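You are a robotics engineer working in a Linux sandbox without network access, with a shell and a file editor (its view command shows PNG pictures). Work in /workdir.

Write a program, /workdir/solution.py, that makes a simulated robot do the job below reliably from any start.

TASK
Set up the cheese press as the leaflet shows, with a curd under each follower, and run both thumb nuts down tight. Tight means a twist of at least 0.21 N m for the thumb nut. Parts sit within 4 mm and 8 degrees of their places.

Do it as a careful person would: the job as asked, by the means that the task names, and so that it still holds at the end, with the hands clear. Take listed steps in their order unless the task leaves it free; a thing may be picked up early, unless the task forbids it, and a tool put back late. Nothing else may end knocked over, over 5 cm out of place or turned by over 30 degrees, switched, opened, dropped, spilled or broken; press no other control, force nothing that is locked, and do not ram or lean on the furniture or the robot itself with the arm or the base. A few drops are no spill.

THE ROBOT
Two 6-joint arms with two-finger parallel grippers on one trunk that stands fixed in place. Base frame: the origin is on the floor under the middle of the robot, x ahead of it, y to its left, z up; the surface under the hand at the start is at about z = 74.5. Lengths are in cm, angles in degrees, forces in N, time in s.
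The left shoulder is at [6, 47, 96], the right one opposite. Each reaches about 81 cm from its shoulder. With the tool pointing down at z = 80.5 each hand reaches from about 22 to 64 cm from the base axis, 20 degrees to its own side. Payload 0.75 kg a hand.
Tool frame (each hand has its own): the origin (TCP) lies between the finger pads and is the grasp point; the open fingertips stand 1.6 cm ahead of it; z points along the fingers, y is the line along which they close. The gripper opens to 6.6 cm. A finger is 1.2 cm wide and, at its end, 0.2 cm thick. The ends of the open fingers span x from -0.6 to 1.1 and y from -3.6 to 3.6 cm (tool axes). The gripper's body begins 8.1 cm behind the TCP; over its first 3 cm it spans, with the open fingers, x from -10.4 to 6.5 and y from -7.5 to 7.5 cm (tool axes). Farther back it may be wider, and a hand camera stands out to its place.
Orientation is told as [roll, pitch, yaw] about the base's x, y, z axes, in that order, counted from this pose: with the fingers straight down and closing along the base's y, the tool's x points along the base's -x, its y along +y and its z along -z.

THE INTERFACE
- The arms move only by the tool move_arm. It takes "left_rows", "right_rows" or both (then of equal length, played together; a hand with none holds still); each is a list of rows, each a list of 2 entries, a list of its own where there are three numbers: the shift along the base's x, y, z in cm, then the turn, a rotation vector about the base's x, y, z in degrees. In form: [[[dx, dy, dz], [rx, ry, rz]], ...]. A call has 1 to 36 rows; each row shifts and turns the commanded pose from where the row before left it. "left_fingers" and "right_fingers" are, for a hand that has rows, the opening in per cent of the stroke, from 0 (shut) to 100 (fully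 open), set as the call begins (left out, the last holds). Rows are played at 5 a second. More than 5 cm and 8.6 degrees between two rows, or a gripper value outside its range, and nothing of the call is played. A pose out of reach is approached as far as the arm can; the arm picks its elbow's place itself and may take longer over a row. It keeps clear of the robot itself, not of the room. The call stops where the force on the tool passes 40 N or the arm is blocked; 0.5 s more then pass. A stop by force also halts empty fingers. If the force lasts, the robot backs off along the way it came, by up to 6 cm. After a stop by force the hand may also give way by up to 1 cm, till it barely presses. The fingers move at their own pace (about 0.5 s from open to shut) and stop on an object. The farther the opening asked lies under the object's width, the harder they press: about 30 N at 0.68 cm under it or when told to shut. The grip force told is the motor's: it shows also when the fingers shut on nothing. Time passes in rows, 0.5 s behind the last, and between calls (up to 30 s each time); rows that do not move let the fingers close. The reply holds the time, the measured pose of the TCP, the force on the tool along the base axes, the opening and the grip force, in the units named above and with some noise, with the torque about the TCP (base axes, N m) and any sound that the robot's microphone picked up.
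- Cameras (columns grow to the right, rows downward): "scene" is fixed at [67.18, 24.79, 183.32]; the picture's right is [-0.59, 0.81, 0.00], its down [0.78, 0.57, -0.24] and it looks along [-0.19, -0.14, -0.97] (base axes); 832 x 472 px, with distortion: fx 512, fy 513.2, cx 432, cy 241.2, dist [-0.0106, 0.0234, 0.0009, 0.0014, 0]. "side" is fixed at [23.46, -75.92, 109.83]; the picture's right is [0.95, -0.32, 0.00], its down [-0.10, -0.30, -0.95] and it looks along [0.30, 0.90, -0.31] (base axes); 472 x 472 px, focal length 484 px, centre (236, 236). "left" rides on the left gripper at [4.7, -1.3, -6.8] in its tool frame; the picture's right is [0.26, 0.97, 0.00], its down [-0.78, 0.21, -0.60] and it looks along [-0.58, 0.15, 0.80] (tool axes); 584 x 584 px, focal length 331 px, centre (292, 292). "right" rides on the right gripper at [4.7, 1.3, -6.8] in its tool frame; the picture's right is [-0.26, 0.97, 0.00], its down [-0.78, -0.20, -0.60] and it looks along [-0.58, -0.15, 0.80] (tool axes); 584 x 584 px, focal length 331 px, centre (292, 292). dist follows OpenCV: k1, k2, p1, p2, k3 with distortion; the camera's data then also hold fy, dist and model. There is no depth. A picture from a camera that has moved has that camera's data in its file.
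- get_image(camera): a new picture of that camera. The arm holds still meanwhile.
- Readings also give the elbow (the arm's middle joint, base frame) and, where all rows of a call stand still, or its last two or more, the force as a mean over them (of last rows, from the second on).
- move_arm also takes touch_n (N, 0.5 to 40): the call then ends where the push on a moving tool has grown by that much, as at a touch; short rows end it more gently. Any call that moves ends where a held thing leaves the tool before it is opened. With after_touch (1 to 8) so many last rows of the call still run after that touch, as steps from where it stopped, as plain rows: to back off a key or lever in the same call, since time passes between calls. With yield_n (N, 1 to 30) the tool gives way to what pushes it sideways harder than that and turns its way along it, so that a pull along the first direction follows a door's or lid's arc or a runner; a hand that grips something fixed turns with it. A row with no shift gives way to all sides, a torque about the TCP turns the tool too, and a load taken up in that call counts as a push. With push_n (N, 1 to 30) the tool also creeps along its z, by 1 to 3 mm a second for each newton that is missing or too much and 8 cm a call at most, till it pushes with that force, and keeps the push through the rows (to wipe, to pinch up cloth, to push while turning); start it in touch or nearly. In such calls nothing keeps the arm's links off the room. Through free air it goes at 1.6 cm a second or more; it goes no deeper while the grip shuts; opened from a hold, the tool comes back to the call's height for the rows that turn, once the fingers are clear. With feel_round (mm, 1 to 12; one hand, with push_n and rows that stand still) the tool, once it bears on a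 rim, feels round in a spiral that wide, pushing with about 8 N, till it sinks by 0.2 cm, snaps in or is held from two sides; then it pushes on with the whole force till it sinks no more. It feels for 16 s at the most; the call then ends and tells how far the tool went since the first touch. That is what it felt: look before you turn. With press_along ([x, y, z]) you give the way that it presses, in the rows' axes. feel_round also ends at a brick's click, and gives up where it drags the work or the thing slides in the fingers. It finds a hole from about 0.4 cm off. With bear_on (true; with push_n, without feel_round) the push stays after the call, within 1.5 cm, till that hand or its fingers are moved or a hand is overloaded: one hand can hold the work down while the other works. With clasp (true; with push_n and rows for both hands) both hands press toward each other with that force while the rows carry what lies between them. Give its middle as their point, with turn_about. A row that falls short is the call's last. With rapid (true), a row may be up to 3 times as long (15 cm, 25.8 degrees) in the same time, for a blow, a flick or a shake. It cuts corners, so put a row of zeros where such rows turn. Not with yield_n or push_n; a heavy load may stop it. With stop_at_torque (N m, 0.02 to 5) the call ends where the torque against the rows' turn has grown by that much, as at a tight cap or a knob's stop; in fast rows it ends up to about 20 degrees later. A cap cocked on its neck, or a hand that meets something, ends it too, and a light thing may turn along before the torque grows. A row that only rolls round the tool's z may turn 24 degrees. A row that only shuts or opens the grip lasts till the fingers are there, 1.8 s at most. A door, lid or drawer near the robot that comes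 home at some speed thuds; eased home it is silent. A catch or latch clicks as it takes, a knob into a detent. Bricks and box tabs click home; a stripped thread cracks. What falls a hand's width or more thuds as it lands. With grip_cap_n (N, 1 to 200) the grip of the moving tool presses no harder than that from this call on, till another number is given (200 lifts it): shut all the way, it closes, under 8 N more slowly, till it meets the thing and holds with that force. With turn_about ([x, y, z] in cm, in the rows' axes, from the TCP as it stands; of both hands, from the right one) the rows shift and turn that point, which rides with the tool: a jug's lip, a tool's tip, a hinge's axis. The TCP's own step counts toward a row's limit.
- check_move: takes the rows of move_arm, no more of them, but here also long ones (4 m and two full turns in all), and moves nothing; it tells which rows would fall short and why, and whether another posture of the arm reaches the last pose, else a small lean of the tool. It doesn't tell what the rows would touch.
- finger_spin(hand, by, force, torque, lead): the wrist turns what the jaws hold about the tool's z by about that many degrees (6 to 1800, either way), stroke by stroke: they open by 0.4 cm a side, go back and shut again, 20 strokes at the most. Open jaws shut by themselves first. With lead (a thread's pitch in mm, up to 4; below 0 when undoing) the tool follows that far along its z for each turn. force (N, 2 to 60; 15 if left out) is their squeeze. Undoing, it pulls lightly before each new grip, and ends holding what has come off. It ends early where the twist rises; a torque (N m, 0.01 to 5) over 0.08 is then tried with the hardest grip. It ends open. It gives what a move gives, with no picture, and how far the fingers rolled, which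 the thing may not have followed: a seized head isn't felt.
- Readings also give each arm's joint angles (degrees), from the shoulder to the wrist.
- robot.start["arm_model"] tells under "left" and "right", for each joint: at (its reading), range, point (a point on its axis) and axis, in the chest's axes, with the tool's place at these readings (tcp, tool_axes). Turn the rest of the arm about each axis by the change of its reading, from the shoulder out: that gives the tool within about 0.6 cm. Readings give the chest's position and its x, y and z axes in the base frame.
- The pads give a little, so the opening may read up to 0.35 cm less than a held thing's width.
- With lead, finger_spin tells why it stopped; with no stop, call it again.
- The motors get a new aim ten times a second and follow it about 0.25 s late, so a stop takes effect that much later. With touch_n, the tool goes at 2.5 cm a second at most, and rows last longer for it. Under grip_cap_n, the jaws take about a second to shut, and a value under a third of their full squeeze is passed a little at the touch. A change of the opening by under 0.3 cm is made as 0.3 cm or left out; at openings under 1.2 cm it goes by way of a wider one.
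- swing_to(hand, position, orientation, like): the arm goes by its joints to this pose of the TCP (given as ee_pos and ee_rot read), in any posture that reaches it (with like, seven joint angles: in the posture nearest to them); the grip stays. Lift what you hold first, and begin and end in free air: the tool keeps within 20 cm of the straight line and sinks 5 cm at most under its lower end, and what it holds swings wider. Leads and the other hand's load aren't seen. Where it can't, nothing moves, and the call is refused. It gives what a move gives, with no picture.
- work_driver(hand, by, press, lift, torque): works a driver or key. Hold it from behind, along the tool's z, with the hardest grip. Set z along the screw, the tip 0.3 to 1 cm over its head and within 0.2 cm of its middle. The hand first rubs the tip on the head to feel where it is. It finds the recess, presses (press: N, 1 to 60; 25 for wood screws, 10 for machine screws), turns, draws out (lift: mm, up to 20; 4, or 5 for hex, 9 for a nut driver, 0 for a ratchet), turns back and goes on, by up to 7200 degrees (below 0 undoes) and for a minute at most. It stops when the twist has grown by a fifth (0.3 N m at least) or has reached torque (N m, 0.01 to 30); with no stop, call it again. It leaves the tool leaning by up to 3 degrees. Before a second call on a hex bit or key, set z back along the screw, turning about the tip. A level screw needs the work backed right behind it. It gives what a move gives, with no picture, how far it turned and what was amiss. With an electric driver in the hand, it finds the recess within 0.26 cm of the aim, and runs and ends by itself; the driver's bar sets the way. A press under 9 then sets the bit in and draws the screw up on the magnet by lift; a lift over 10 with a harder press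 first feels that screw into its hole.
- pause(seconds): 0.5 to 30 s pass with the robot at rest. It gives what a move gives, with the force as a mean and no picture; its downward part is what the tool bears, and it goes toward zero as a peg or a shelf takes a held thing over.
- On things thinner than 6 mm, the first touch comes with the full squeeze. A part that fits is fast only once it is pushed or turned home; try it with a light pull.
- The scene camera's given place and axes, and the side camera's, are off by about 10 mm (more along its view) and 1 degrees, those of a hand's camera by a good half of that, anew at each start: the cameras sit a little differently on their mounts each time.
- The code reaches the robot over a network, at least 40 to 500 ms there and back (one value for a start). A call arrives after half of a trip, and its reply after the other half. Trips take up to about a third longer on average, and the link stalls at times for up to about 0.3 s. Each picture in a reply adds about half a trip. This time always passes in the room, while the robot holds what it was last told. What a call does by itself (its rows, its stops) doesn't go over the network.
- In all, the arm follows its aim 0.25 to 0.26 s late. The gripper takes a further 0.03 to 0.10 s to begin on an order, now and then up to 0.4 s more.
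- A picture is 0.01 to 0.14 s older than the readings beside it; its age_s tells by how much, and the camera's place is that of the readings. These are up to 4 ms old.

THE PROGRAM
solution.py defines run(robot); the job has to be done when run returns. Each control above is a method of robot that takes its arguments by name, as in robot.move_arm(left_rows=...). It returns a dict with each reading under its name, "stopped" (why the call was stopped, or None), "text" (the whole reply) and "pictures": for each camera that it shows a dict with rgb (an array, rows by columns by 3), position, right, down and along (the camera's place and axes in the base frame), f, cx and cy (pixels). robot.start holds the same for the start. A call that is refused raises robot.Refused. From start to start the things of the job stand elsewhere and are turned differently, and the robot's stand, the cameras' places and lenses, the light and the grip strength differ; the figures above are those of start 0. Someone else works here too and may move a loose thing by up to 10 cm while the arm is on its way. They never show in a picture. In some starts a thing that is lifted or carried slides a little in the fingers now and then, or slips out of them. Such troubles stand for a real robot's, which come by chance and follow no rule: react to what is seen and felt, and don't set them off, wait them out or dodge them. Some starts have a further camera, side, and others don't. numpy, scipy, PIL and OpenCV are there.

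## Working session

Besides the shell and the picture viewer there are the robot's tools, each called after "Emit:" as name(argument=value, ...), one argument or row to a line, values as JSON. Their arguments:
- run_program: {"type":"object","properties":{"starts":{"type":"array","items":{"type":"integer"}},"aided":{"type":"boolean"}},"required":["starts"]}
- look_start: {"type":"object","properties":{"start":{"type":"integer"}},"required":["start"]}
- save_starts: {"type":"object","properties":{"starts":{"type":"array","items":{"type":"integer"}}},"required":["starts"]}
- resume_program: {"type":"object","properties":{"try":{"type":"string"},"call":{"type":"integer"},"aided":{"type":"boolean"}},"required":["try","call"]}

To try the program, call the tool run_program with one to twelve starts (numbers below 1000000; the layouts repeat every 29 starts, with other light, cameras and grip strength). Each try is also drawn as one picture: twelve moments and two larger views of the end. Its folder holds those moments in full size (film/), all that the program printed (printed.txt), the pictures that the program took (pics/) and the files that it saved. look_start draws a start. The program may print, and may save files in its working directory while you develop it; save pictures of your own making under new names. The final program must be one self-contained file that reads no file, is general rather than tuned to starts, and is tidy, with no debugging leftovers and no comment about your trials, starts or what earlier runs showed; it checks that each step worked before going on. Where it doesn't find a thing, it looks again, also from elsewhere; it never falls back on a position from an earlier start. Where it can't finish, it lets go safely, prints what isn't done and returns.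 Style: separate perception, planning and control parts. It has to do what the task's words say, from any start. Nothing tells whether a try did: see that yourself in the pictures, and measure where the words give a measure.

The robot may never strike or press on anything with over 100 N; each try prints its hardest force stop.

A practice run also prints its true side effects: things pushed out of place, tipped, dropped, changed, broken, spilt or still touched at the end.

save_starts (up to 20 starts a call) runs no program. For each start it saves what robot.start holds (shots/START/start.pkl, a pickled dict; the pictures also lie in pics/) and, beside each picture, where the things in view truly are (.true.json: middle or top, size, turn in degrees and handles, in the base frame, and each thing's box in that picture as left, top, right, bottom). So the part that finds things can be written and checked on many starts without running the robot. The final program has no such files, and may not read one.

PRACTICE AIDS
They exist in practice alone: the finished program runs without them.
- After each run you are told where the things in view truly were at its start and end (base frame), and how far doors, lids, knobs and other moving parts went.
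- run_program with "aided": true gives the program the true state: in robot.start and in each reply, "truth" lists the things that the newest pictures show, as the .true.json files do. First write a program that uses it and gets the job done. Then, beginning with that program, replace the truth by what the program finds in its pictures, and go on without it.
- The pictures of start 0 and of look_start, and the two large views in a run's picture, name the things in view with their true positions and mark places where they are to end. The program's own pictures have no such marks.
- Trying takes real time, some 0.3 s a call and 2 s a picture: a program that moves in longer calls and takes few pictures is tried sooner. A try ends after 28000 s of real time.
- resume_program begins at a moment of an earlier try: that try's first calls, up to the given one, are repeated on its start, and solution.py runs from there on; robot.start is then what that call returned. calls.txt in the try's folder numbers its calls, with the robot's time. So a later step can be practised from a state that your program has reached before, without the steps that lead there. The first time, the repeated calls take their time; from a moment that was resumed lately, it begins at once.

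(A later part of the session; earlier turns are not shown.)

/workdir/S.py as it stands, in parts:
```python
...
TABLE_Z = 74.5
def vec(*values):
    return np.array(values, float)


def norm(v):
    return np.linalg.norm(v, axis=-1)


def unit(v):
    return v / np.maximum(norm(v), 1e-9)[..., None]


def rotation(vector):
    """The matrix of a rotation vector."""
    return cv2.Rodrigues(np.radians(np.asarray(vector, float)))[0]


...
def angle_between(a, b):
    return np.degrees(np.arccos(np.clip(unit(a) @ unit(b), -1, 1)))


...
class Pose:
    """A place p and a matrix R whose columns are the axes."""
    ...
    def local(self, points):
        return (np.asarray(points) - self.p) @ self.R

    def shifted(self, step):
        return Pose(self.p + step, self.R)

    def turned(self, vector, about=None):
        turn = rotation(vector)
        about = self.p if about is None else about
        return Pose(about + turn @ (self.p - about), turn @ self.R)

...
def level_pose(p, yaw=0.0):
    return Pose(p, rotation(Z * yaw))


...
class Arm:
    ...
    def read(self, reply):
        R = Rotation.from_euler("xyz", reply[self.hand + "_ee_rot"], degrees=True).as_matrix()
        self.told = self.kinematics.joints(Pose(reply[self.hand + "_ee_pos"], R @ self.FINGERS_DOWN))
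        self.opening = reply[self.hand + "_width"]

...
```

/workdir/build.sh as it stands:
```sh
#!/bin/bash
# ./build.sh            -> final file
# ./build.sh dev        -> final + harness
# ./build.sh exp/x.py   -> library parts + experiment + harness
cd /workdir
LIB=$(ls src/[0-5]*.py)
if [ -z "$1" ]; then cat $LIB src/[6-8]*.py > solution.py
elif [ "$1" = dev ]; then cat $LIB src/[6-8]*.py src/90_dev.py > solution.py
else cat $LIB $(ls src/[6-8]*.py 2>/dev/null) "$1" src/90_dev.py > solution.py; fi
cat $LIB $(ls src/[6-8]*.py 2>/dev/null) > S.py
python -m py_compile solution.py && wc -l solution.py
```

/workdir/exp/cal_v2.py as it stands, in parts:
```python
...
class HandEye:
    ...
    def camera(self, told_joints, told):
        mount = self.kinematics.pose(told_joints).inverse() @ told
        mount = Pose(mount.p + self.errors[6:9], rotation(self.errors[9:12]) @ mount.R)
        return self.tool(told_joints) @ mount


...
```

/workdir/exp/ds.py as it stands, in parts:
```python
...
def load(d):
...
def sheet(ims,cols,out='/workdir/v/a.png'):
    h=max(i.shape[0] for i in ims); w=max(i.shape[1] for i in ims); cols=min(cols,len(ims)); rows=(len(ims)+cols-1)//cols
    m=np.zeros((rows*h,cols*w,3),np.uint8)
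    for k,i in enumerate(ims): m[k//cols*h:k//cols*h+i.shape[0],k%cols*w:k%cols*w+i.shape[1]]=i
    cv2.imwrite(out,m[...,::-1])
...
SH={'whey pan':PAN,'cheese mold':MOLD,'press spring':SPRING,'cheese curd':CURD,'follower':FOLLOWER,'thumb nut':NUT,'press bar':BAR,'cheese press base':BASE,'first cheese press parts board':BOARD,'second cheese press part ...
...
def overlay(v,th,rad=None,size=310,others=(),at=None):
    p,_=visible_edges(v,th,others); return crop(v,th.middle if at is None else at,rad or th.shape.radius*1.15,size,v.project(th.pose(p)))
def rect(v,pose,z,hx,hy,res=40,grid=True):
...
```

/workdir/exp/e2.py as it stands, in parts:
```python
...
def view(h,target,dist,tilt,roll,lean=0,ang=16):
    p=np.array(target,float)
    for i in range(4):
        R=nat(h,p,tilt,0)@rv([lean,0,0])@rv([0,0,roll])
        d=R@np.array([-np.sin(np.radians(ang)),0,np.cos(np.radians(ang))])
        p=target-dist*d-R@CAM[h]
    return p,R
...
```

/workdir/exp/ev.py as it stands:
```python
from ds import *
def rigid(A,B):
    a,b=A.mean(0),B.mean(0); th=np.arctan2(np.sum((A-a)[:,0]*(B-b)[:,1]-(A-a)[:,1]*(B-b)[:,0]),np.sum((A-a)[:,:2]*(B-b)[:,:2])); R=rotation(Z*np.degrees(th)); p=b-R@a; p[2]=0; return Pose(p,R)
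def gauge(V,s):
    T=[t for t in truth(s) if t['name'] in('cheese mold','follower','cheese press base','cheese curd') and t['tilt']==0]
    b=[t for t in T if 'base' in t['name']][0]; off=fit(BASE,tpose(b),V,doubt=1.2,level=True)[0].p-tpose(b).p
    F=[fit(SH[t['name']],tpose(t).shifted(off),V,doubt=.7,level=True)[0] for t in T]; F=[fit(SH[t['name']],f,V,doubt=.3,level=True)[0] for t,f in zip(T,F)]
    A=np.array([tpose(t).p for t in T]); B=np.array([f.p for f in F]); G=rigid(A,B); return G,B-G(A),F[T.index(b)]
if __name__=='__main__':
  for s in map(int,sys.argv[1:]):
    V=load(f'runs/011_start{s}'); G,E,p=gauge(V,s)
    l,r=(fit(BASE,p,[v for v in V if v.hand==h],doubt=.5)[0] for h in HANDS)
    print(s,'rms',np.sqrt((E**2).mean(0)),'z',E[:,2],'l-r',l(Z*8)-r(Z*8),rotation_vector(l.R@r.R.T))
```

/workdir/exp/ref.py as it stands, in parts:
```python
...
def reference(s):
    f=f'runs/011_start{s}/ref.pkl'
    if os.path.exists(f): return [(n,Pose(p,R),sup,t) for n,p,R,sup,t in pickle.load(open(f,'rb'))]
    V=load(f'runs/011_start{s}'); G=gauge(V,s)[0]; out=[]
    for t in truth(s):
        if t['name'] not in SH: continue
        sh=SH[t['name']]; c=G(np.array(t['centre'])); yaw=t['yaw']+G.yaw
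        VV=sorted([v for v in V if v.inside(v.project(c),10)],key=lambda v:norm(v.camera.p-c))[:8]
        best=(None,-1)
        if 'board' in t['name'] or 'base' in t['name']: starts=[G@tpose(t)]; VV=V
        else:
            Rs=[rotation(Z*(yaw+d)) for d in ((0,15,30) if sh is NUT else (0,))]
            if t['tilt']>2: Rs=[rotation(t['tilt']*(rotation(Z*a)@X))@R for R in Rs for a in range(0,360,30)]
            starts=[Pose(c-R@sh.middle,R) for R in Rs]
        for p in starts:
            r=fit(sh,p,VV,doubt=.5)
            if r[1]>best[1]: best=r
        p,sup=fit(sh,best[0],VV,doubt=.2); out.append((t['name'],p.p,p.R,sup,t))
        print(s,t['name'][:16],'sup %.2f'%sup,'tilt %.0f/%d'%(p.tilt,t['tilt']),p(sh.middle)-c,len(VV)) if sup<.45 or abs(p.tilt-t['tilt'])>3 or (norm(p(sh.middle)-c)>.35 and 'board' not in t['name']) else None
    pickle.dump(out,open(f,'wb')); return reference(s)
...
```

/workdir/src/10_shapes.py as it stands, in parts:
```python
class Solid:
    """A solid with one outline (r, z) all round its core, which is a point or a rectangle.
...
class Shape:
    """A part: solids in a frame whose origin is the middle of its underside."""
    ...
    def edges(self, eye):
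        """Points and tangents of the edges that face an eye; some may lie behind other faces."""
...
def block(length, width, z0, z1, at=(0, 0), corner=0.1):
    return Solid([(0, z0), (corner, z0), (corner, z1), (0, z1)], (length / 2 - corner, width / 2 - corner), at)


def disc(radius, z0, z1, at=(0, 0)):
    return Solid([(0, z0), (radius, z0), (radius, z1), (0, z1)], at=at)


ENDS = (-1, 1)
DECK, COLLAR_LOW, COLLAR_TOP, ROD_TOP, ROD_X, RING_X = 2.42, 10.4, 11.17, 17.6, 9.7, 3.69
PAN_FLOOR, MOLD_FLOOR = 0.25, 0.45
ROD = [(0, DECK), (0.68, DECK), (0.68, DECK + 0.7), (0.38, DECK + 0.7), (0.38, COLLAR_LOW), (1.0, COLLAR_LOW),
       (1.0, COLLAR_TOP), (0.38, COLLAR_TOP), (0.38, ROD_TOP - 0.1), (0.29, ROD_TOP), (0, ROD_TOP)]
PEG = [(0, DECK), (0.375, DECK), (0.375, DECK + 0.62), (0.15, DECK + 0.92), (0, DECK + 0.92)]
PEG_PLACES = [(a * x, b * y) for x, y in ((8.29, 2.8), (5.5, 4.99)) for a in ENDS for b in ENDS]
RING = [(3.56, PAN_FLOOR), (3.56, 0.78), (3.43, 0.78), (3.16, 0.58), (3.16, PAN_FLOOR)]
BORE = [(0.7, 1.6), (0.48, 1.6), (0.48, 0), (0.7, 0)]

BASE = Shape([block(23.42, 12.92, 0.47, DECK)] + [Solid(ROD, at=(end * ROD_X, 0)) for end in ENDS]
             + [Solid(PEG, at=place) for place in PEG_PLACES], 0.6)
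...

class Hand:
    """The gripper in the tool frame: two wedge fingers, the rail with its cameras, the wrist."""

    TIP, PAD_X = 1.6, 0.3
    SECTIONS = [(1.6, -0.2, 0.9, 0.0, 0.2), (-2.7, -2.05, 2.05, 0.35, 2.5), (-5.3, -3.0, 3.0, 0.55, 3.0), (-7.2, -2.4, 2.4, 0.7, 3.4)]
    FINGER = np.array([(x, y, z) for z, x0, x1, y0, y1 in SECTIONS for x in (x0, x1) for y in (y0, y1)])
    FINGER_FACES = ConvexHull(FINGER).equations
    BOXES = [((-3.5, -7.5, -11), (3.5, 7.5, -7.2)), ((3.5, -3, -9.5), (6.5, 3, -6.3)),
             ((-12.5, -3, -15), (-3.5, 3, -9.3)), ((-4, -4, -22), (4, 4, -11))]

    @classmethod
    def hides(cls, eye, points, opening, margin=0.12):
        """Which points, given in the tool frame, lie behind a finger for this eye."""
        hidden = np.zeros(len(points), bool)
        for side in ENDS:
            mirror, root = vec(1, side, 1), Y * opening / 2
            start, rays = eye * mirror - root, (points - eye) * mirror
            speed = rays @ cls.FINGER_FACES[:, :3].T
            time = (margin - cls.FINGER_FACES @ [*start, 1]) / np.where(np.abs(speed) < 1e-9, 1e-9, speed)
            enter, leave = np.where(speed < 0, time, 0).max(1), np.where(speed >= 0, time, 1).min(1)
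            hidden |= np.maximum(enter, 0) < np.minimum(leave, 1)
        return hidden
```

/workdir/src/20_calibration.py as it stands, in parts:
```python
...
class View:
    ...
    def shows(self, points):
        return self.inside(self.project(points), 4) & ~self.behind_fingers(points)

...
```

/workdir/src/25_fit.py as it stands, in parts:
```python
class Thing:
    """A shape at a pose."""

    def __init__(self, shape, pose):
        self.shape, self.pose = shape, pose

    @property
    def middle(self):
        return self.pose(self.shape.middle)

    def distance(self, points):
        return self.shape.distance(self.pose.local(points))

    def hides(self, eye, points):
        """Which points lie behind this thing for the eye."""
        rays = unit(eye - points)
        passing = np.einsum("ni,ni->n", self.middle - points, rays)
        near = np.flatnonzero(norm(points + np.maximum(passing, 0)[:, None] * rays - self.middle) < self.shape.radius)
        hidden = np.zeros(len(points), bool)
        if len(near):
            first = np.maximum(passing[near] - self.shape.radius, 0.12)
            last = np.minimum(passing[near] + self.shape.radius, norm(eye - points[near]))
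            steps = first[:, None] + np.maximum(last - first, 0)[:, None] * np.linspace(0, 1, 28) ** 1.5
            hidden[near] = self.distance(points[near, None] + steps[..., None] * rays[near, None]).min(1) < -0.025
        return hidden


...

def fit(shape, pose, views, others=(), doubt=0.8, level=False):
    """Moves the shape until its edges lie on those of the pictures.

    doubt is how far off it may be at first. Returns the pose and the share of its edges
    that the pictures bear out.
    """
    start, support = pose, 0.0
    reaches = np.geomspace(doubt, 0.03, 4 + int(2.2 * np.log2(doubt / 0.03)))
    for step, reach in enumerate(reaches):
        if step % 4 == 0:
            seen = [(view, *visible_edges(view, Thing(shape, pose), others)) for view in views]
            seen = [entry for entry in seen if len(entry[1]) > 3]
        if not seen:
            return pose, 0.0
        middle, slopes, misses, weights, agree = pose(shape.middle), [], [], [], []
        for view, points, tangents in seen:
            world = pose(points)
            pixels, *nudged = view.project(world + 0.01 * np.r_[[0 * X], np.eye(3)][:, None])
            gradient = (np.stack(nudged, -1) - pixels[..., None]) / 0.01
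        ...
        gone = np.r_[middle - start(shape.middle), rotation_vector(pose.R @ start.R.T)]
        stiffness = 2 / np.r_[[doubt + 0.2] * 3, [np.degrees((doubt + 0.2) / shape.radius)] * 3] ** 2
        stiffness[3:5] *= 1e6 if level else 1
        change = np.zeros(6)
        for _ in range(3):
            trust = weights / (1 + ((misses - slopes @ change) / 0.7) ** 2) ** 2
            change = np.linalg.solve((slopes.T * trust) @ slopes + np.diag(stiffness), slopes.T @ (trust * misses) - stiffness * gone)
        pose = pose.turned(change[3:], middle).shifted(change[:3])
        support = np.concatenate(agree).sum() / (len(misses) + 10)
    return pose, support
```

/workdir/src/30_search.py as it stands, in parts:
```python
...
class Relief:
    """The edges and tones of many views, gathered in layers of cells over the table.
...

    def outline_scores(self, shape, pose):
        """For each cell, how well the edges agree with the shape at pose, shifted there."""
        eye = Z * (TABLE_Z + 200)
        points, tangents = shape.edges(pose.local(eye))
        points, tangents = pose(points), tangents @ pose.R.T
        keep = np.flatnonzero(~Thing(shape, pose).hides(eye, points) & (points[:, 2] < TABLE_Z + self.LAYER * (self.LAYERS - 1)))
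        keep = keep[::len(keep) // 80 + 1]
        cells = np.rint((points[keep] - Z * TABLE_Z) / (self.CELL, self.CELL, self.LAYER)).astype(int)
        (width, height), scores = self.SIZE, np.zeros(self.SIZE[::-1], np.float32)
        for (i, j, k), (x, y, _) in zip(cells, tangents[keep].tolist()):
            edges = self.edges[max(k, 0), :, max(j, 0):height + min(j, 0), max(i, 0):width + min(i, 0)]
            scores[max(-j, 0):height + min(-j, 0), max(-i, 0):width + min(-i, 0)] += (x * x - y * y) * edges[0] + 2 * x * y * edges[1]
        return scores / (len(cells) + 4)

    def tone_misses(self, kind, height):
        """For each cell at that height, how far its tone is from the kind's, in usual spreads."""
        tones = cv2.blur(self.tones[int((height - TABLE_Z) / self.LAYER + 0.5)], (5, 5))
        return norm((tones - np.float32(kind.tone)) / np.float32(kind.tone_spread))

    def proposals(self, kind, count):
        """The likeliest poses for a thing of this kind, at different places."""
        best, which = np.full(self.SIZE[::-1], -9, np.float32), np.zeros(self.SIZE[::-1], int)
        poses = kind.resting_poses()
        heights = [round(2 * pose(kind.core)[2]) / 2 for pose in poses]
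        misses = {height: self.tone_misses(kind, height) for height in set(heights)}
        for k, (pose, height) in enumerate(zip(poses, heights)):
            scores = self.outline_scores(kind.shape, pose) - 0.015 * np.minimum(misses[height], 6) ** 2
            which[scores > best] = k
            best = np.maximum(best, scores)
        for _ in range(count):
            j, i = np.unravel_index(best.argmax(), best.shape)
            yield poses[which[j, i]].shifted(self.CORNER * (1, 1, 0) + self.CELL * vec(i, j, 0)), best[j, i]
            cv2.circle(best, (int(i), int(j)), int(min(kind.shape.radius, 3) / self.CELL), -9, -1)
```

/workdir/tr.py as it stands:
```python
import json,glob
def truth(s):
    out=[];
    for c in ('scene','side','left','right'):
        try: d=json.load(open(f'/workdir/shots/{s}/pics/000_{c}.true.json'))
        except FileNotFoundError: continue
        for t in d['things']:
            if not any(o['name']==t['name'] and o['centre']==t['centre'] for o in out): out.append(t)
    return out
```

View /workdir/v/a.png

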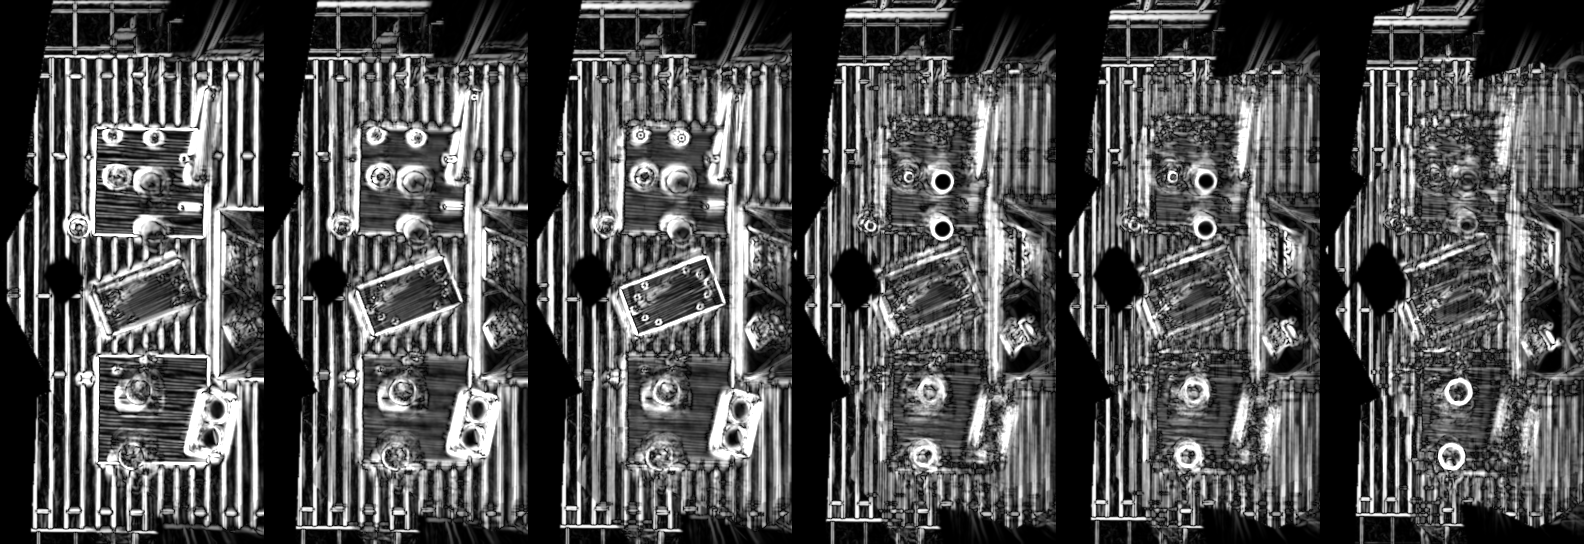

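```bash
cd /workdir; export OMP_NUM_THREADS=1; python - <<'E'
s=open('src/10_shapes.py').read()
a=s.index('def disc('); b=s.index('ENDS = ')
s=s[:a]+s[b:]
a=s.index('BASE = Shape'); b=s.index('class Hand')
s=s[:a]+'''ROUND, OBLONG, SQUARE = 0, 180, 90


class Kind:
    """What is known of a part before it is seen.

    period is the turn about its axis that leaves it as it was (0: any). tone and its spread are
    the colour that it shows at the height core. leans are the tilts in which it may come to rest.
    """

    def __init__(self, name, count, shape, period, core, tone, spread, leans=(), reversible=False):
        self.name, self.count, self.shape, self.period, self.reversible = name, count, shape, period, reversible
        self.core, self.tone, self.spread, self.leans = Z * core, tone, spread, leans

    def resting_poses(self):
        """Ways to lie at x = y = 0: on the table, on a board or half on it."""
        if self.period >= SQUARE:
            yaws = np.arange(0, self.period, 45 / self.shape.radius)
            turns = [rotation(Z * yaw) @ rotation(X * lean) for yaw in yaws for lean in (0, *self.leans)]
        else:
            turns = [np.eye(3)] + [rotation(Z * yaw) @ rotation(X * lean) for lean in self.leans
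                                   for yaw in range(0, 1 if lean == 180 else 360, 45 if lean > 30 else 60)]
        poses = []
        for R in turns:
            p = vec(*-(R @ self.shape.middle)[:2], TABLE_Z - (self.shape.skin @ R[2]).min())
            lifts = (0,) if self.shape.radius > 14 else (0, 0.5, 1) if self.shape.radius < 10 else (0, 1, 1.5, 2)
            poses += [Pose(p + Z * lift, R) for lift in lifts]
        return poses

    def symmetries(self, step=15, flips=True):
        """Poses, in its own frame, in which it looks the same."""
        turns = [level_pose(0 * Z, yaw) for yaw in range(0, 360, self.period or step)]
        over = Pose(Z * self.shape.height, rotation(X * 180))
        return turns + [over @ turn for turn in turns if flips and self.reversible]


BASE = Kind("base", 1, Shape([block(23.42, 12.92, 0.47, DECK)] + [Solid(ROD, at=(end * ROD_X, 0)) for end in ENDS]
                             + [Solid(PEG, at=place) for place in PEG_PLACES], 0.6),
            OBLONG, 2.0, (0.15, 0.35, 5.3), (0.08, 0.12, 0.3))
BOARD = Kind("board", 2, Shape([block(26.9, 27.9, 0, 1.0)], 1.2), OBLONG, 1.0, (0.18, 0.36, 4.9), (0.2, 0.3, 1.0))
PAN = Kind("whey pan", 1, Shape([Solid(TRAY, (7.14, 3.86))] + [Solid(RING, at=(end * RING_X, 0)) for end in ENDS], 0.7),
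           OBLONG, 0.3, (0.07, 0.09, 4.95), (0.07, 0.1, 0.4))
MOLD = Kind("mold", 2, Shape([Solid([(0, 0), (2.8, 0), (3.1, 0.32), (3.1, 6), (2.79, 6), (2.8, MOLD_FLOOR), (0, MOLD_FLOOR)])], 0.45),
            ROUND, 3.0, (0.14, 0.21, 4.6), (0.08, 0.11, 0.45), (14, 90, 180))
CURD = Kind("curd", 2, Shape([Solid([(0, 0), (2.34, 0), (2.62, 0.65), (2.65, 2), (2.62, 3.35), (2.34, 4), (0, 4)])], 0.3),
            ROUND, 2.0, (0.04, 0.17, 5.4), (0.07, 0.15, 0.25), (18, 90), reversible=True)
FOLLOWER = Kind("follower", 2, Shape([Solid([(0, 0), (2.6, 0), (2.75, 0.15), (2.75, 0.88), (2.66, 1.0), (1.3, 1.0), (1.3, 4.33),
                                             (1.15, 4.5), (0, 4.5)])], 0.35),
                ROUND, 0.8, (0.38, 0.62, 4.6), (0.14, 0.2, 0.45), (17, 112, 180))
BAR = Kind("bar", 1, Shape([block(23.4, 3.38, 0, 1.6)], 0.6, marks=[Solid(BORE, at=(end * ROD_X, 0)) for end in ENDS]),
           OBLONG, 0.8, (0.4, 0.35, 4.65), (0.18, 0.2, 0.5), reversible=True)
SPRING = Kind("spring", 2, Shape([Solid([(0.92, 1.5), (0.92, 2.7), (0.98, 3), (0.44, 3), (0.44, 0), (0.98, 0), (0.92, 0.3), (0.92, 1.5)])], 0.15),
              ROUND, 1.5, (-0.25, -0.41, 4.25), (0.15, 0.17, 0.45), (90,), reversible=True)
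NUT = Kind("thumb nut", 2, Shape([Solid([(1.59, 1), (1.59, 1.6), (0.46, 1.6), (0.46, 0.5), (1.59, 0.5), (1.59, 1)], lobes=8, lobe_depth=0.096),
                                  Solid([(0.42, 0.5), (0.42, 0), (0.85, 0), (0.85, 0.5)])], 0.3),
           45, 0.8, (0.13, 0.11, 3.75), (0.1, 0.11, 0.45), (20, 45, 90, 180))
KINDS = (BASE, BOARD, PAN, MOLD, CURD, FOLLOWER, BAR, SPRING, NUT)


'''+s[b:]
s=s.replace('BORE = [','TRAY = [(0, 0), (0.4, 0), (0.6, 0.2), (0.6, 1.6), (0.4, 1.6), (0.4, PAN_FLOOR), (0, PAN_FLOOR)]\nBORE = [')
s=s.replace('(0.7, 0)]\n\nROUND','(0.7, 0)]\nROUND')
open('src/10_shapes.py','w').write(s)

s=open('src/25_fit.py').read()
s=s.replace('''    """A shape at a pose."""

    def __init__(self, shape, pose):
        self.shape, self.pose = shape, pose
''','''    """A part of some kind at a pose."""

    def __init__(self, kind, pose):
        self.kind, self.shape, self.pose = kind, kind.shape, pose
''')
s=s.replace('def fit(shape, pose, views','def fit(kind, pose, views').replace('start, support = pose, 0.0','shape, start, support = kind.shape, pose, 0.0').replace('Thing(shape, pose)','Thing(kind, pose)').replace('Moves the shape until','Moves a part until')
open('src/25_fit.py','w').write(s)

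s=open('src/30_search.py').read()
s=s.replace('def outline_scores(self, shape, pose)','def outline_scores(self, kind, pose)').replace('agree with the shape at pose','agree with a part at pose').replace('= shape.edges(pose.local(eye))','= kind.shape.edges(pose.local(eye))').replace('Thing(shape, pose)','Thing(kind, pose)').replace('kind.tone_spread','kind.spread')
a=s.index('    def proposals')
s=s[:a]+'''    def proposals(self, kind, known):
        """Poses for a part of this kind, away from the known things, the likeliest first."""
        taken = np.zeros(self.SIZE[::-1], np.uint8)
        for thing in known:
            if thing.kind is not BOARD or kind is BOARD:
                cells = (thing.pose(thing.shape.skin) - self.CORNER)[:, :2] / self.CELL
                cv2.fillConvexPoly(taken, cv2.convexHull(np.int32(cells)), 1)
        found, penalties = [], {}
        for pose in kind.resting_poses():
            layer = int((pose(kind.core)[2] - TABLE_Z) / self.LAYER + 0.5)
            if layer not in penalties:
                misses = norm((cv2.blur(self.tones[layer], (5, 5)) - np.float32(kind.tone)) / np.float32(kind.spread))
                penalties[layer] = 0.025 * np.minimum(misses, 5) ** 2 + taken
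            scores = self.outline_scores(kind, pose) - penalties[layer] - 0.03 * (pose.tilt > 10)
            for _ in range(kind.count + 2):
                _, score, _, cell = cv2.minMaxLoc(scores)
                found.append((score, pose.shifted(self.CORNER * (1, 1, 0) + self.CELL * vec(*cell, 0))))
                cv2.circle(scores, cell, 10, -9, -1)
        return [pose for score, pose in sorted(found, key=lambda entry: -entry[0]) if score > 0]


SEEN = 0.3


def best_views(views, thing, count=6):
    """The views that show most of a thing from nearest."""
    points = thing.pose(thing.shape.skin[::len(thing.shape.skin) // 25 + 1])
    worth = [view.shows(points).mean() / norm(view.camera.p - thing.middle) for view in views]
    return [views[i] for i in np.argsort(worth)[::-1][:count] if worth[i] > 0.3 * max(worth)]


def polish(kind, pose, views, others, doubt=0.6):
    """Fits a part from a pose and from some round it, since edges that lie close can mislead a fit."""
    pose, support = fit(kind, pose, views, others, doubt)
    lean = min(22, 45 / kind.shape.radius)
    turns = [lean * way for way in (X, -X, Y, -Y)] + {NUT: [15 * Z, -15 * Z], BAR: [22 * X, -22 * X]}.get(kind, [])
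    for change in [Pose().turned(turn, kind.shape.middle) for turn in turns] + [Pose(0.4 * Z), Pose(-0.4 * Z)]:
        trial = fit(kind, pose @ change, views, others, 0.4)
        if trial[1] > support:
            pose, support = trial
    return pose, support


def plausible(thing, known):
    """Whether a thing rests on the table or a board without cutting into anything."""
    skin = thing.pose(thing.shape.skin)
    if not -0.5 < skin[:, 2].min() - TABLE_Z < 2.9:
        return False
    return all(other.distance(skin).min() > -0.5 and other.distance(thing.middle) > 0 for other in known)


def search(kind, count, views, relief, known):
    """Up to count things of a kind that the views show apart from the known ones."""
    tried, fits = [], []
    for pose in relief.proposals(kind, known):
        thing = Thing(kind, pose)
        if sum(norm(thing.middle - place) < 2.5 for place in tried) < 3 and len(tried) < 6 * count + 6:
            tried.append(thing.middle)
            fits.append(fit(kind, pose, best_views(views, thing), known, 0.6))
    found = []
    for pose, _ in sorted(fits, key=lambda entry: -entry[1]):
        thing = Thing(kind, pose)
        if len(found) < count and all(norm(thing.middle - other.middle) > kind.shape.radius for other in found):
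            thing.pose, thing.support = polish(kind, pose, best_views(views, thing), known + found)
            if thing.support > SEEN and plausible(thing, known + found):
                found.append(thing)
    return found
'''
open('src/30_search.py','w').write(s)
for f in ('exp/ds.py','exp/ref.py'):
    d=open(f).read()
    d=d.replace('th.shape.radius','th.shape.radius').replace('sh.middle','sh.shape.middle')
    open(f,'w').write(d)
E
cat > exp/b5.py <<'E'
from ref import *
for s in map(int,sys.argv[1:]):
    V=load(f'runs/011_start{s}'); t0=time.time(); R=Relief(V); known=[]; ts=[]; ref=[Thing(SH[n],p) for n,p,_,_ in reference(s)]; line=''
    for k in KINDS:
        t1=time.time(); F=search(k,k.count,V,R,known); known+=F; ts.append(round(time.time()-t1,1))
        if len(F)<k.count: line+=f' MISSING {k.name}'
        for f in F:
            r=min([r for r in ref if r.kind is k],key=lambda r:norm(r.middle-f.middle)); a=angle_between(r.pose.axis,f.pose.axis); a=min(a,180-a) if k.reversible else a
            d=norm(r.middle-f.middle); line+=' %s %.2f'%(k.name[:3],f.support)+(' [OFF %.1f cm %.0f deg tilt %.0f]'%(d,a,r.pose.tilt) if d>.2 or a>4 else '')
    print(s,line,'t %.0f'%(time.time()-t0),flush=True)
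print(ts)
E
./build.sh exp/e7.py; (python exp/b5.py 0 1 2 4 9 10 & python exp/b5.py 13 14 16 23 27; wait)
```

```text
989 solution.py
13  bas 0.69 boa 0.70 boa 0.61 whe 0.71 mol 0.79 mol 0.75 cur 0.67 cur 0.66 fol 0.69 fol 0.63 bar 0.60 [OFF 41.1 cm 42 deg tilt 23] spr 0.86 spr 0.84 thu 0.74 thu 0.69 t 21
0  bas 0.71 boa 0.70 boa 0.60 [OFF 57.8 cm 0 deg tilt 0] whe 0.72 mol 0.78 mol 0.78 cur 0.67 cur 0.64 fol 0.68 fol 0.67 bar 0.75 spr 0.85 spr 0.85 thu 0.76 thu 0.73 t 23
14  bas 0.73 boa 0.74 boa 0.64 whe 0.71 mol 0.75 mol 0.73 cur 0.66 cur 0.64 fol 0.65 fol 0.65 bar 0.69 spr 0.79 spr 0.62 thu 0.71 thu 0.49 [OFF 64.3 cm 70 deg tilt 2] t 23
1  bas 0.69 boa 0.74 boa 0.64 whe 0.69 mol 0.73 mol 0.74 [OFF 0.3 cm 180 deg tilt 16] cur 0.70 cur 0.68 fol 0.66 fol 0.46 [OFF 46.4 cm 172 deg tilt 0] bar 0.69 spr 0.79 spr 0.73 thu 0.75 thu 0.55 [OFF 79.5 cm 62 deg tilt 2] t 23
16  bas 0.70 boa 0.76 boa 0.71 whe 0.68 mol 0.72 mol 0.71 cur 0.64 cur 0.63 fol 0.72 fol 0.67 bar 0.73 spr 0.83 spr 0.79 thu 0.81 thu 0.80 t 23
2  bas 0.67 boa 0.67 boa 0.64 whe 0.64 mol 0.69 mol 0.66 [OFF 0.1 cm 180 deg tilt 13] cur 0.67 cur 0.58 fol 0.70 fol 0.63 bar 0.71 spr 0.75 spr 0.75 thu 0.68 thu 0.57 t 22
23  bas 0.72 boa 0.78 boa 0.64 whe 0.70 mol 0.78 mol 0.77 cur 0.70 cur 0.68 fol 0.74 fol 0.68 bar 0.77 spr 0.82 spr 0.68 thu 0.75 thu 0.58 [OFF 81.3 cm 70 deg tilt 47] t 23
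4  bas 0.67 boa 0.70 boa 0.66 whe 0.64 [OFF 0.5 cm 11 deg tilt 10] mol 0.72 mol 0.67 cur 0.63 cur 0.53 fol 0.71 fol 0.62 bar 0.67 spr 0.77 spr 0.69 thu 0.79 thu 0.72 t 22
27  bas 0.71 boa 0.76 boa 0.75 whe 0.70 mol 0.76 mol 0.78 cur 0.67 cur 0.67 fol 0.72 fol 0.64 bar 0.68 spr 0.70 [OFF 0.2 cm 8 deg tilt 82] spr 0.67 thu 0.78 thu 0.76 t 24
[3.7, 1.8, 3.0, 2.0, 2.1, 2.2, 2.5, 1.3, 2.6]
9  bas 0.68 boa 0.67 boa 0.59 whe 0.69 mol 0.77 mol 0.78 cur 0.61 cur 0.60 fol 0.60 fol 0.53 bar 0.58 spr 0.83 spr 0.78 thu 0.70 [OFF 76.6 cm 38 deg tilt 4] thu 0.65 t 23
10  bas 0.68 boa 0.71 boa 0.64 [OFF 58.4 cm 0 deg tilt 0] whe 0.64 mol 0.70 mol 0.69 cur 0.67 cur 0.63 fol 0.75 fol 0.69 bar 0.49 [OFF 78.7 cm 37 deg tilt 20] spr 0.74 spr 0.73 thu 0.80 thu 0.75 t 22
[3.0, 1.6, 2.7, 1.7, 2.3, 2.3, 2.7, 1.2, 2.3]
```

```bash
cd /workdir; export OMP_NUM_THREADS=1; cat > exp/b6.py <<'E'
from ref import *
ims=[]
for s,k in((13,BAR),(14,NUT),(1,FOLLOWER),(23,NUT),(9,NUT),(10,BAR)):
    V=load(f'runs/011_start{s}'); R=Relief(V); ref=[Thing(SH[n],p) for n,p,_,_ in reference(s)]; known=[r for r in ref if KINDS.index(r.kind)<KINDS.index(k)]
    P=R.proposals(k,known)
    print(s,k.name,'rank of true',[[i for i,p in enumerate(P) if norm(p(k.shape.middle)-r.middle)<1.2][:3] for r in ref if r.kind is k],[r.middle for r in ref if r.kind is k])
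    for f in search(k,k.count,V,R,known):
        if min(norm(r.middle-f.middle) for r in ref if r.kind is k)>2:
            W=best_views(V,f); print('  false',f.middle,f.support,len(W)); ims+=[overlay(v,f,size=250,rad=max(4,f.shape.radius)) for v in (W+W)[:2]]
sheet(ims,6)
E
python exp/b6.py
```

```text
13 bar rank of true [[96, 141, 158]] [array([ 69.05, -27.81,  76.66])]
  false [ 30.39 -41.88  76.97] 0.5958648928464267 1
14 thumb nut rank of true [[0, 1, 2], [51, 62, 77]] [array([ 51.8 , -26.32,  76.24]), array([ 43.68, -27.95,  75.8 ])]
  false [65.21 36.51 76.06] 0.5048678145977005 6
1 follower rank of true [[3, 4, 5], [0, 1, 2]] [array([ 38.44, -14.8 ,  77.57]), array([ 47.71, -19.51,  77.78])]
  false [71.46 20.39 77.31] 0.4640955326634762 6
23 thumb nut rank of true [[34, 54, 60], [0, 1, 2]] [array([ 52.71, -33.7 ,  75.76]), array([ 47.33, -34.56,  75.3 ])]
  false [70.9  45.15 75.73] 0.5729662496205642 6
9 thumb nut rank of true [[0, 2, 3], [1, 9, 11]] [array([ 59.27, -34.28,  76.24]), array([ 44.53, -38.14,  76.26])]
  false [78.64 40.07 75.84] 0.6983526103168785 6
10 bar rank of true [[18, 24, 28]] [array([ 69.6 , -20.74,  76.63])]
  false [31.18 47.92 77.04] 0.48628413109771396 1
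```

View /workdir/v/a.png

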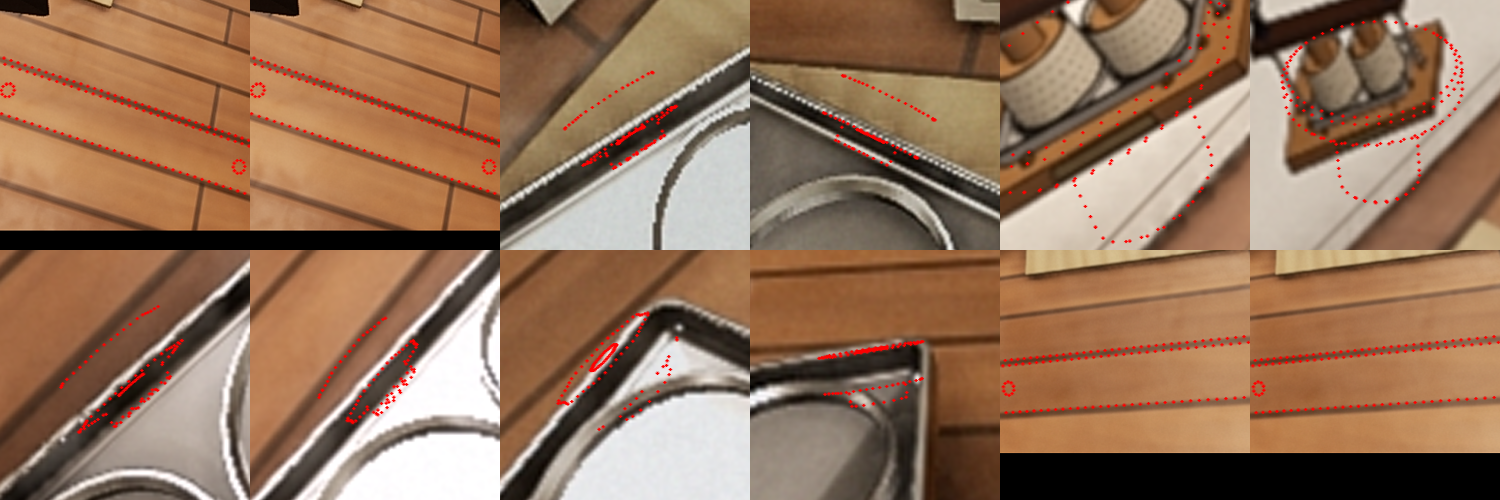

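```bash
cd /workdir; export OMP_NUM_THREADS=1; python - <<'E'
from tr import truth
for s in range(29):
    for t in truth(s):
        if not any(k in t['name'] for k in('press','pan','mold','curd','follower','nut')) or 'leaflet' in t['name']: print(s,t['name'],t['centre'],t['size'],t['yaw'],t['tilt']) if s%3==0 else None
E
cat > exp/b7.py <<'E'
from ref import *
V=load('runs/011_start23'); sheet([V[i].rgb[::-1,::-1] for i in (9,8)],2)
for i in (9,8): print(i,V[i].camera.p)
E
python exp/b7.py
```

```text
18 cheese press leaflet [80.5, 4.9, 87.8] [42.0, 19.3, 26.5] -91.0 0
27 cheese press leaflet [80.1, 9.3, 87.8] [42.0, 19.3, 26.5] -89.0 0
9 [ 55.9  -39.38 104.32]
8 [ 55.14  42.78 105.26]
```

View /workdir/v/a.png

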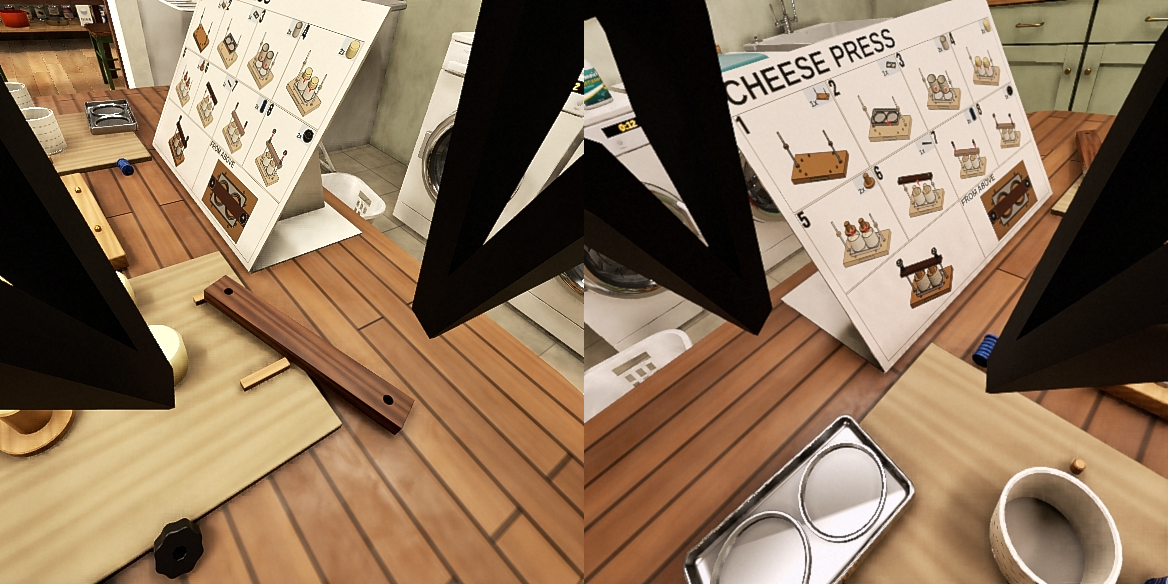

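```bash
cd /workdir; export OMP_NUM_THREADS=1; python - <<'E'
s=open('src/10_shapes.py').read()
s=s.replace('leans=(), reversible','leans=(0,), reversible').replace('for lean in (0, *self.leans)]','for lean in self.leans]')
s=s.replace('''            turns = [np.eye(3)] + [rotation(Z * yaw) @ rotation(X * lean) for lean in self.leans
                                   for yaw in range(0, 1 if lean == 180 else 360, 45 if lean > 30 else 60)]''','''            turns = [rotation(Z * yaw) @ rotation(X * lean) for lean in self.leans
                     for yaw in range(0, 360 if lean % 180 else 1, 45 if lean > 30 else 60)]''')
s=s.replace('(14, 90, 180))','(0, 14, 90))').replace('(18, 90), rev','(0, 18, 90), rev').replace('(17, 112, 180))','(0, 17, 112))').replace('0.45), (90,), rev','0.45), (0, 90), rev').replace('(20, 45, 90, 180))','(0, 20, 45, 90, 180))')
s=s.replace('(0.18, 0.2, 0.5), reversible','(0.18, 0.2, 0.4), (0, 22, -22), reversible').replace('else (0, 1, 1.5, 2)','else (0, 0.9, 1.8)')
s=s.replace('ROUND, OBLONG, SQUARE = 0, 180, 90','ROUND, OBLONG = 0, 180').replace('self.period >= SQUARE','self.period >= OBLONG')
s=s.replace('PAN = Kind(','LEAFLET = Kind("leaflet", 1, Shape([block(42, 29.7, 0, 0.3, at=(0, 11))], 1.5), 360, 0.15, (0.1, 0.2, 5.2), (0.1, 0.12, 0.4), (62,))\nPAN = Kind(')
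s=s.replace('KINDS = (BASE, BOARD,','KINDS = (BASE, BOARD, LEAFLET,')
open('src/10_shapes.py','w').write(s)
s=open('src/25_fit.py').read()
s=s.replace('''        support = np.concatenate(agree).sum() / (len(misses) + 10)
    return pose, support''','''    ways = (unit(slopes[:, :3]) @ COMPASS.T) ** 4
    return pose, (np.concatenate(agree) @ ways / (ways.sum(0) + 0.02 * len(ways) + 2)).min()''')
s=s.replace('shape, start, support = kind.shape, pose, 0.0','shape, start = kind.shape, pose')
s=s.replace('''Returns the pose and the share of its edges
    that the pictures bear out.''','''Returns the pose and its support: the share
    of its edges that the pictures bear out, for the direction of edges where that is least.''')
s=s.replace('def fit(','COMPASS = np.array([rotation(Z * yaw) @ X for yaw in range(0, 180, 30)])\n\n\ndef fit(')
open('src/25_fit.py','w').write(s)
s=open('src/30_search.py').read()
a=s.index('        keep = keep[::len'); b=s.index('    def proposals')
s=s[:a]+'''        ways = tangents[keep, :2]
        share = 1 / ((ways @ ways.T) ** 6 + 0.03).sum(1)
        total = np.cumsum(share) / share.sum()
        chosen, weights = np.unique(keep[np.searchsorted(total, (np.arange(90) + 0.5) / 90)], return_counts=True)
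        cells = np.rint((points[chosen] - Z * TABLE_Z) / (self.CELL, self.CELL, self.LAYER)).astype(int)
        (width, height), scores = self.SIZE, np.zeros(self.SIZE[::-1], np.float32)
        for (i, j, k), (x, y, _), weight in zip(cells, tangents[chosen].tolist(), (weights / 90).tolist()):
            edges = self.edges[max(k, 0), :, max(j, 0):height + min(j, 0), max(i, 0):width + min(i, 0)]
            window = scores[max(-j, 0):height + min(-j, 0), max(-i, 0):width + min(-i, 0)]
            window += weight * (x * x - y * y) * edges[0] + weight * 2 * x * y * edges[1]
        return scores

'''+s[b:]
s=s.replace('''agree with a part at pose, shifted there."""''','''agree with a part at pose, shifted there.

        Edges of every direction count alike, so that the seams of the table cannot pass for a part.
        """''')
s=s.replace('+ taken\n','+ taken + 0.15 * np.maximum(2 - self.seen, 0)\n')
a=s.index('def plausible')
s=s[:a]+'''def plausible(thing, known):
    """Whether a thing rests on the table or on another without cutting into any."""
    skin = thing.pose(thing.shape.skin)
    gaps = [skin[:, 2].min() - TABLE_Z]
    gaps += [min(other.distance(skin).min(), thing.distance(other.pose(other.shape.skin)).min()) for other in known]
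    return -0.45 < min(gaps) < (1.2 if thing.kind is BAR else 0.7)


def search(kind, count, views, relief, known):
    """Up to count things of a kind that the views show apart from the known ones."""
    tried = []
    for pose in relief.proposals(kind, known):
        thing = Thing(kind, pose)
        if sum(norm(thing.middle - other.middle) < 2.5 for other in tried) < 3 and len(tried) < 6 * count + 8:
            thing.pose, thing.support = fit(kind, pose, best_views(views, thing), known, 0.6)
            tried.append(thing)
    polished = []
    for thing in apart(tried)[:count + 2]:
        near = best_views(views, thing)
        thing.pose, thing.support = polish(kind, thing.pose, near, known)
        if thing.support > SEEN and len(near) > 1 and plausible(thing, known):
            polished.append(thing)
    return apart(polished)[:count]


def apart(things):
    """The best supported of the things that claim each place, the best first."""
    kept = []
    for thing in sorted(things, key=lambda thing: -thing.support):
        if all(norm(thing.middle - other.middle) > min(thing.shape.radius, 8) for other in kept):
            kept.append(thing)
    return kept
'''
open('src/30_search.py','w').write(s)
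d=open('exp/b5.py').read()
d=d.replace("        for f in F:\n","        for f in F:\n            if k is LEAFLET: line+=' leaf %.2f %s %.0f %.0f'%(f.support,f.middle.round(0),f.pose.yaw,f.pose.tilt); continue\n")
d=d.replace("F=search(k,k.count,V,R,known); known+=F;","F=search(k,k.count+1,V,R,known); X_=F[k.count:]; F=F[:k.count]; known+=F; line+=''.join(' (next %.2f)'%x.support for x in X_);")
open('exp/b5.py','w').write(d)
E
./build.sh exp/e7.py; (python exp/b5.py 0 1 2 4 9 10 & python exp/b5.py 13 14 16 23 27; wait)
```

```text
1003 solution.py
13  bas 0.63 boa 0.64 boa 0.55 leaf 0.71 [73.  7. 78.] -89 60 whe 0.62 mol 0.71 mol 0.69 cur 0.57 cur 0.52 fol 0.62 fol 0.56 MISSING bar spr 0.80 spr 0.78 thu 0.68 thu 0.65 t 39
0  bas 0.65 boa 0.63 boa 0.57 [OFF 57.8 cm 0 deg tilt 0] leaf 0.66 [71. 10. 78.] -90 60 whe 0.63 mol 0.74 mol 0.71 cur 0.54 cur 0.53 fol 0.61 fol 0.60 bar 0.62 spr 0.79 spr 0.78 thu 0.70 thu 0.69 t 40
14  bas 0.67 boa 0.64 boa 0.59 leaf 0.51 [72. 14. 78.] -90 62 whe 0.64 mol 0.71 mol 0.61 cur 0.54 cur 0.52 fol 0.59 fol 0.55 bar 0.54 spr 0.75 spr 0.36 [OFF 1.2 cm 85 deg tilt 90] (next 0.30) thu 0.65 thu 0.33 [OFF 62.8 cm 73 deg tilt 2] t 40
1  bas 0.61 (next 0.33) boa 0.63 boa 0.54 leaf 0.64 [72. 10. 78.] -92 60 whe 0.61 mol 0.72 mol 0.70 cur 0.60 cur 0.59 fol 0.60 fol 0.59 bar 0.60 spr 0.73 spr 0.69 thu 0.70 thu 0.46 t 39
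2  bas 0.56 boa 0.58 boa 0.50 leaf 0.56 [73.  5. 78.] -90 60 whe 0.57 mol 0.64 [OFF 0.4 cm 0 deg tilt 13] mol 0.62 cur 0.56 cur 0.50 fol 0.61 fol 0.58 bar 0.63 spr 0.71 spr 0.67 thu 0.61 thu 0.46 t 39
16  bas 0.65 boa 0.66 boa 0.61 leaf 0.61 [72. 10. 78.] -90 60 whe 0.61 mol 0.67 mol 0.65 cur 0.56 cur 0.52 fol 0.65 fol 0.61 bar 0.62 spr 0.76 spr 0.73 thu 0.74 thu 0.73 t 39
4  bas 0.59 boa 0.65 boa 0.59 MISSING leaflet whe 0.64 mol 0.66 mol 0.58 (next 0.36) cur 0.54 cur 0.44 fol 0.64 fol 0.56 (next 0.36) bar 0.58 MISSING spring spr 0.68 thu 0.72 thu 0.66 t 41
23  bas 0.67 (next 0.36) boa 0.70 boa 0.59 leaf 0.67 [72. 10. 78.] -90 60 whe 0.59 mol 0.74 mol 0.71 (next 0.41) cur 0.59 cur 0.58 fol 0.67 fol 0.62 (next 0.31) bar 0.63 MISSING spring spr 0.74 thu 0.70 thu 0.34 [OFF 87.0 cm 68 deg tilt 47] t 43
9  bas 0.59 boa 0.61 boa 0.56 leaf 0.70 [77.  6. 78.] -91 60 whe 0.58 mol 0.71 mol 0.70 cur 0.54 cur 0.47 fol 0.52 fol 0.46 bar 0.46 spr 0.77 spr 0.72 (next 0.37) thu 0.60 thu 0.51 t 43
27  bas 0.64 boa 0.70 boa 0.60 leaf 0.61 [72.  9. 78.] -89 60 whe 0.65 mol 0.71 mol 0.70 cur 0.58 cur 0.57 fol 0.66 fol 0.56 bar 0.60 MISSING spring spr 0.39 [OFF 0.8 cm 89 deg tilt 89] (next 0.32) thu 0.70 thu 0.70 t 46
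[8.4, 3.6, 3.3, 4.9, 3.5, 2.8, 4.3, 6.5, 1.5, 4.4]
10  bas 0.61 boa 0.61 boa 0.58 [OFF 58.4 cm 0 deg tilt 0] leaf 0.69 [73. 15. 78.] -89 60 whe 0.55 mol 0.65 mol 0.58 (next 0.42) cur 0.58 cur 0.47 fol 0.71 fol 0.64 bar 0.53 spr 0.67 spr 0.66 thu 0.74 thu 0.70 t 39
[7.4, 3.3, 2.6, 4.7, 2.9, 3.1, 3.8, 6.2, 1.2, 2.1]
```

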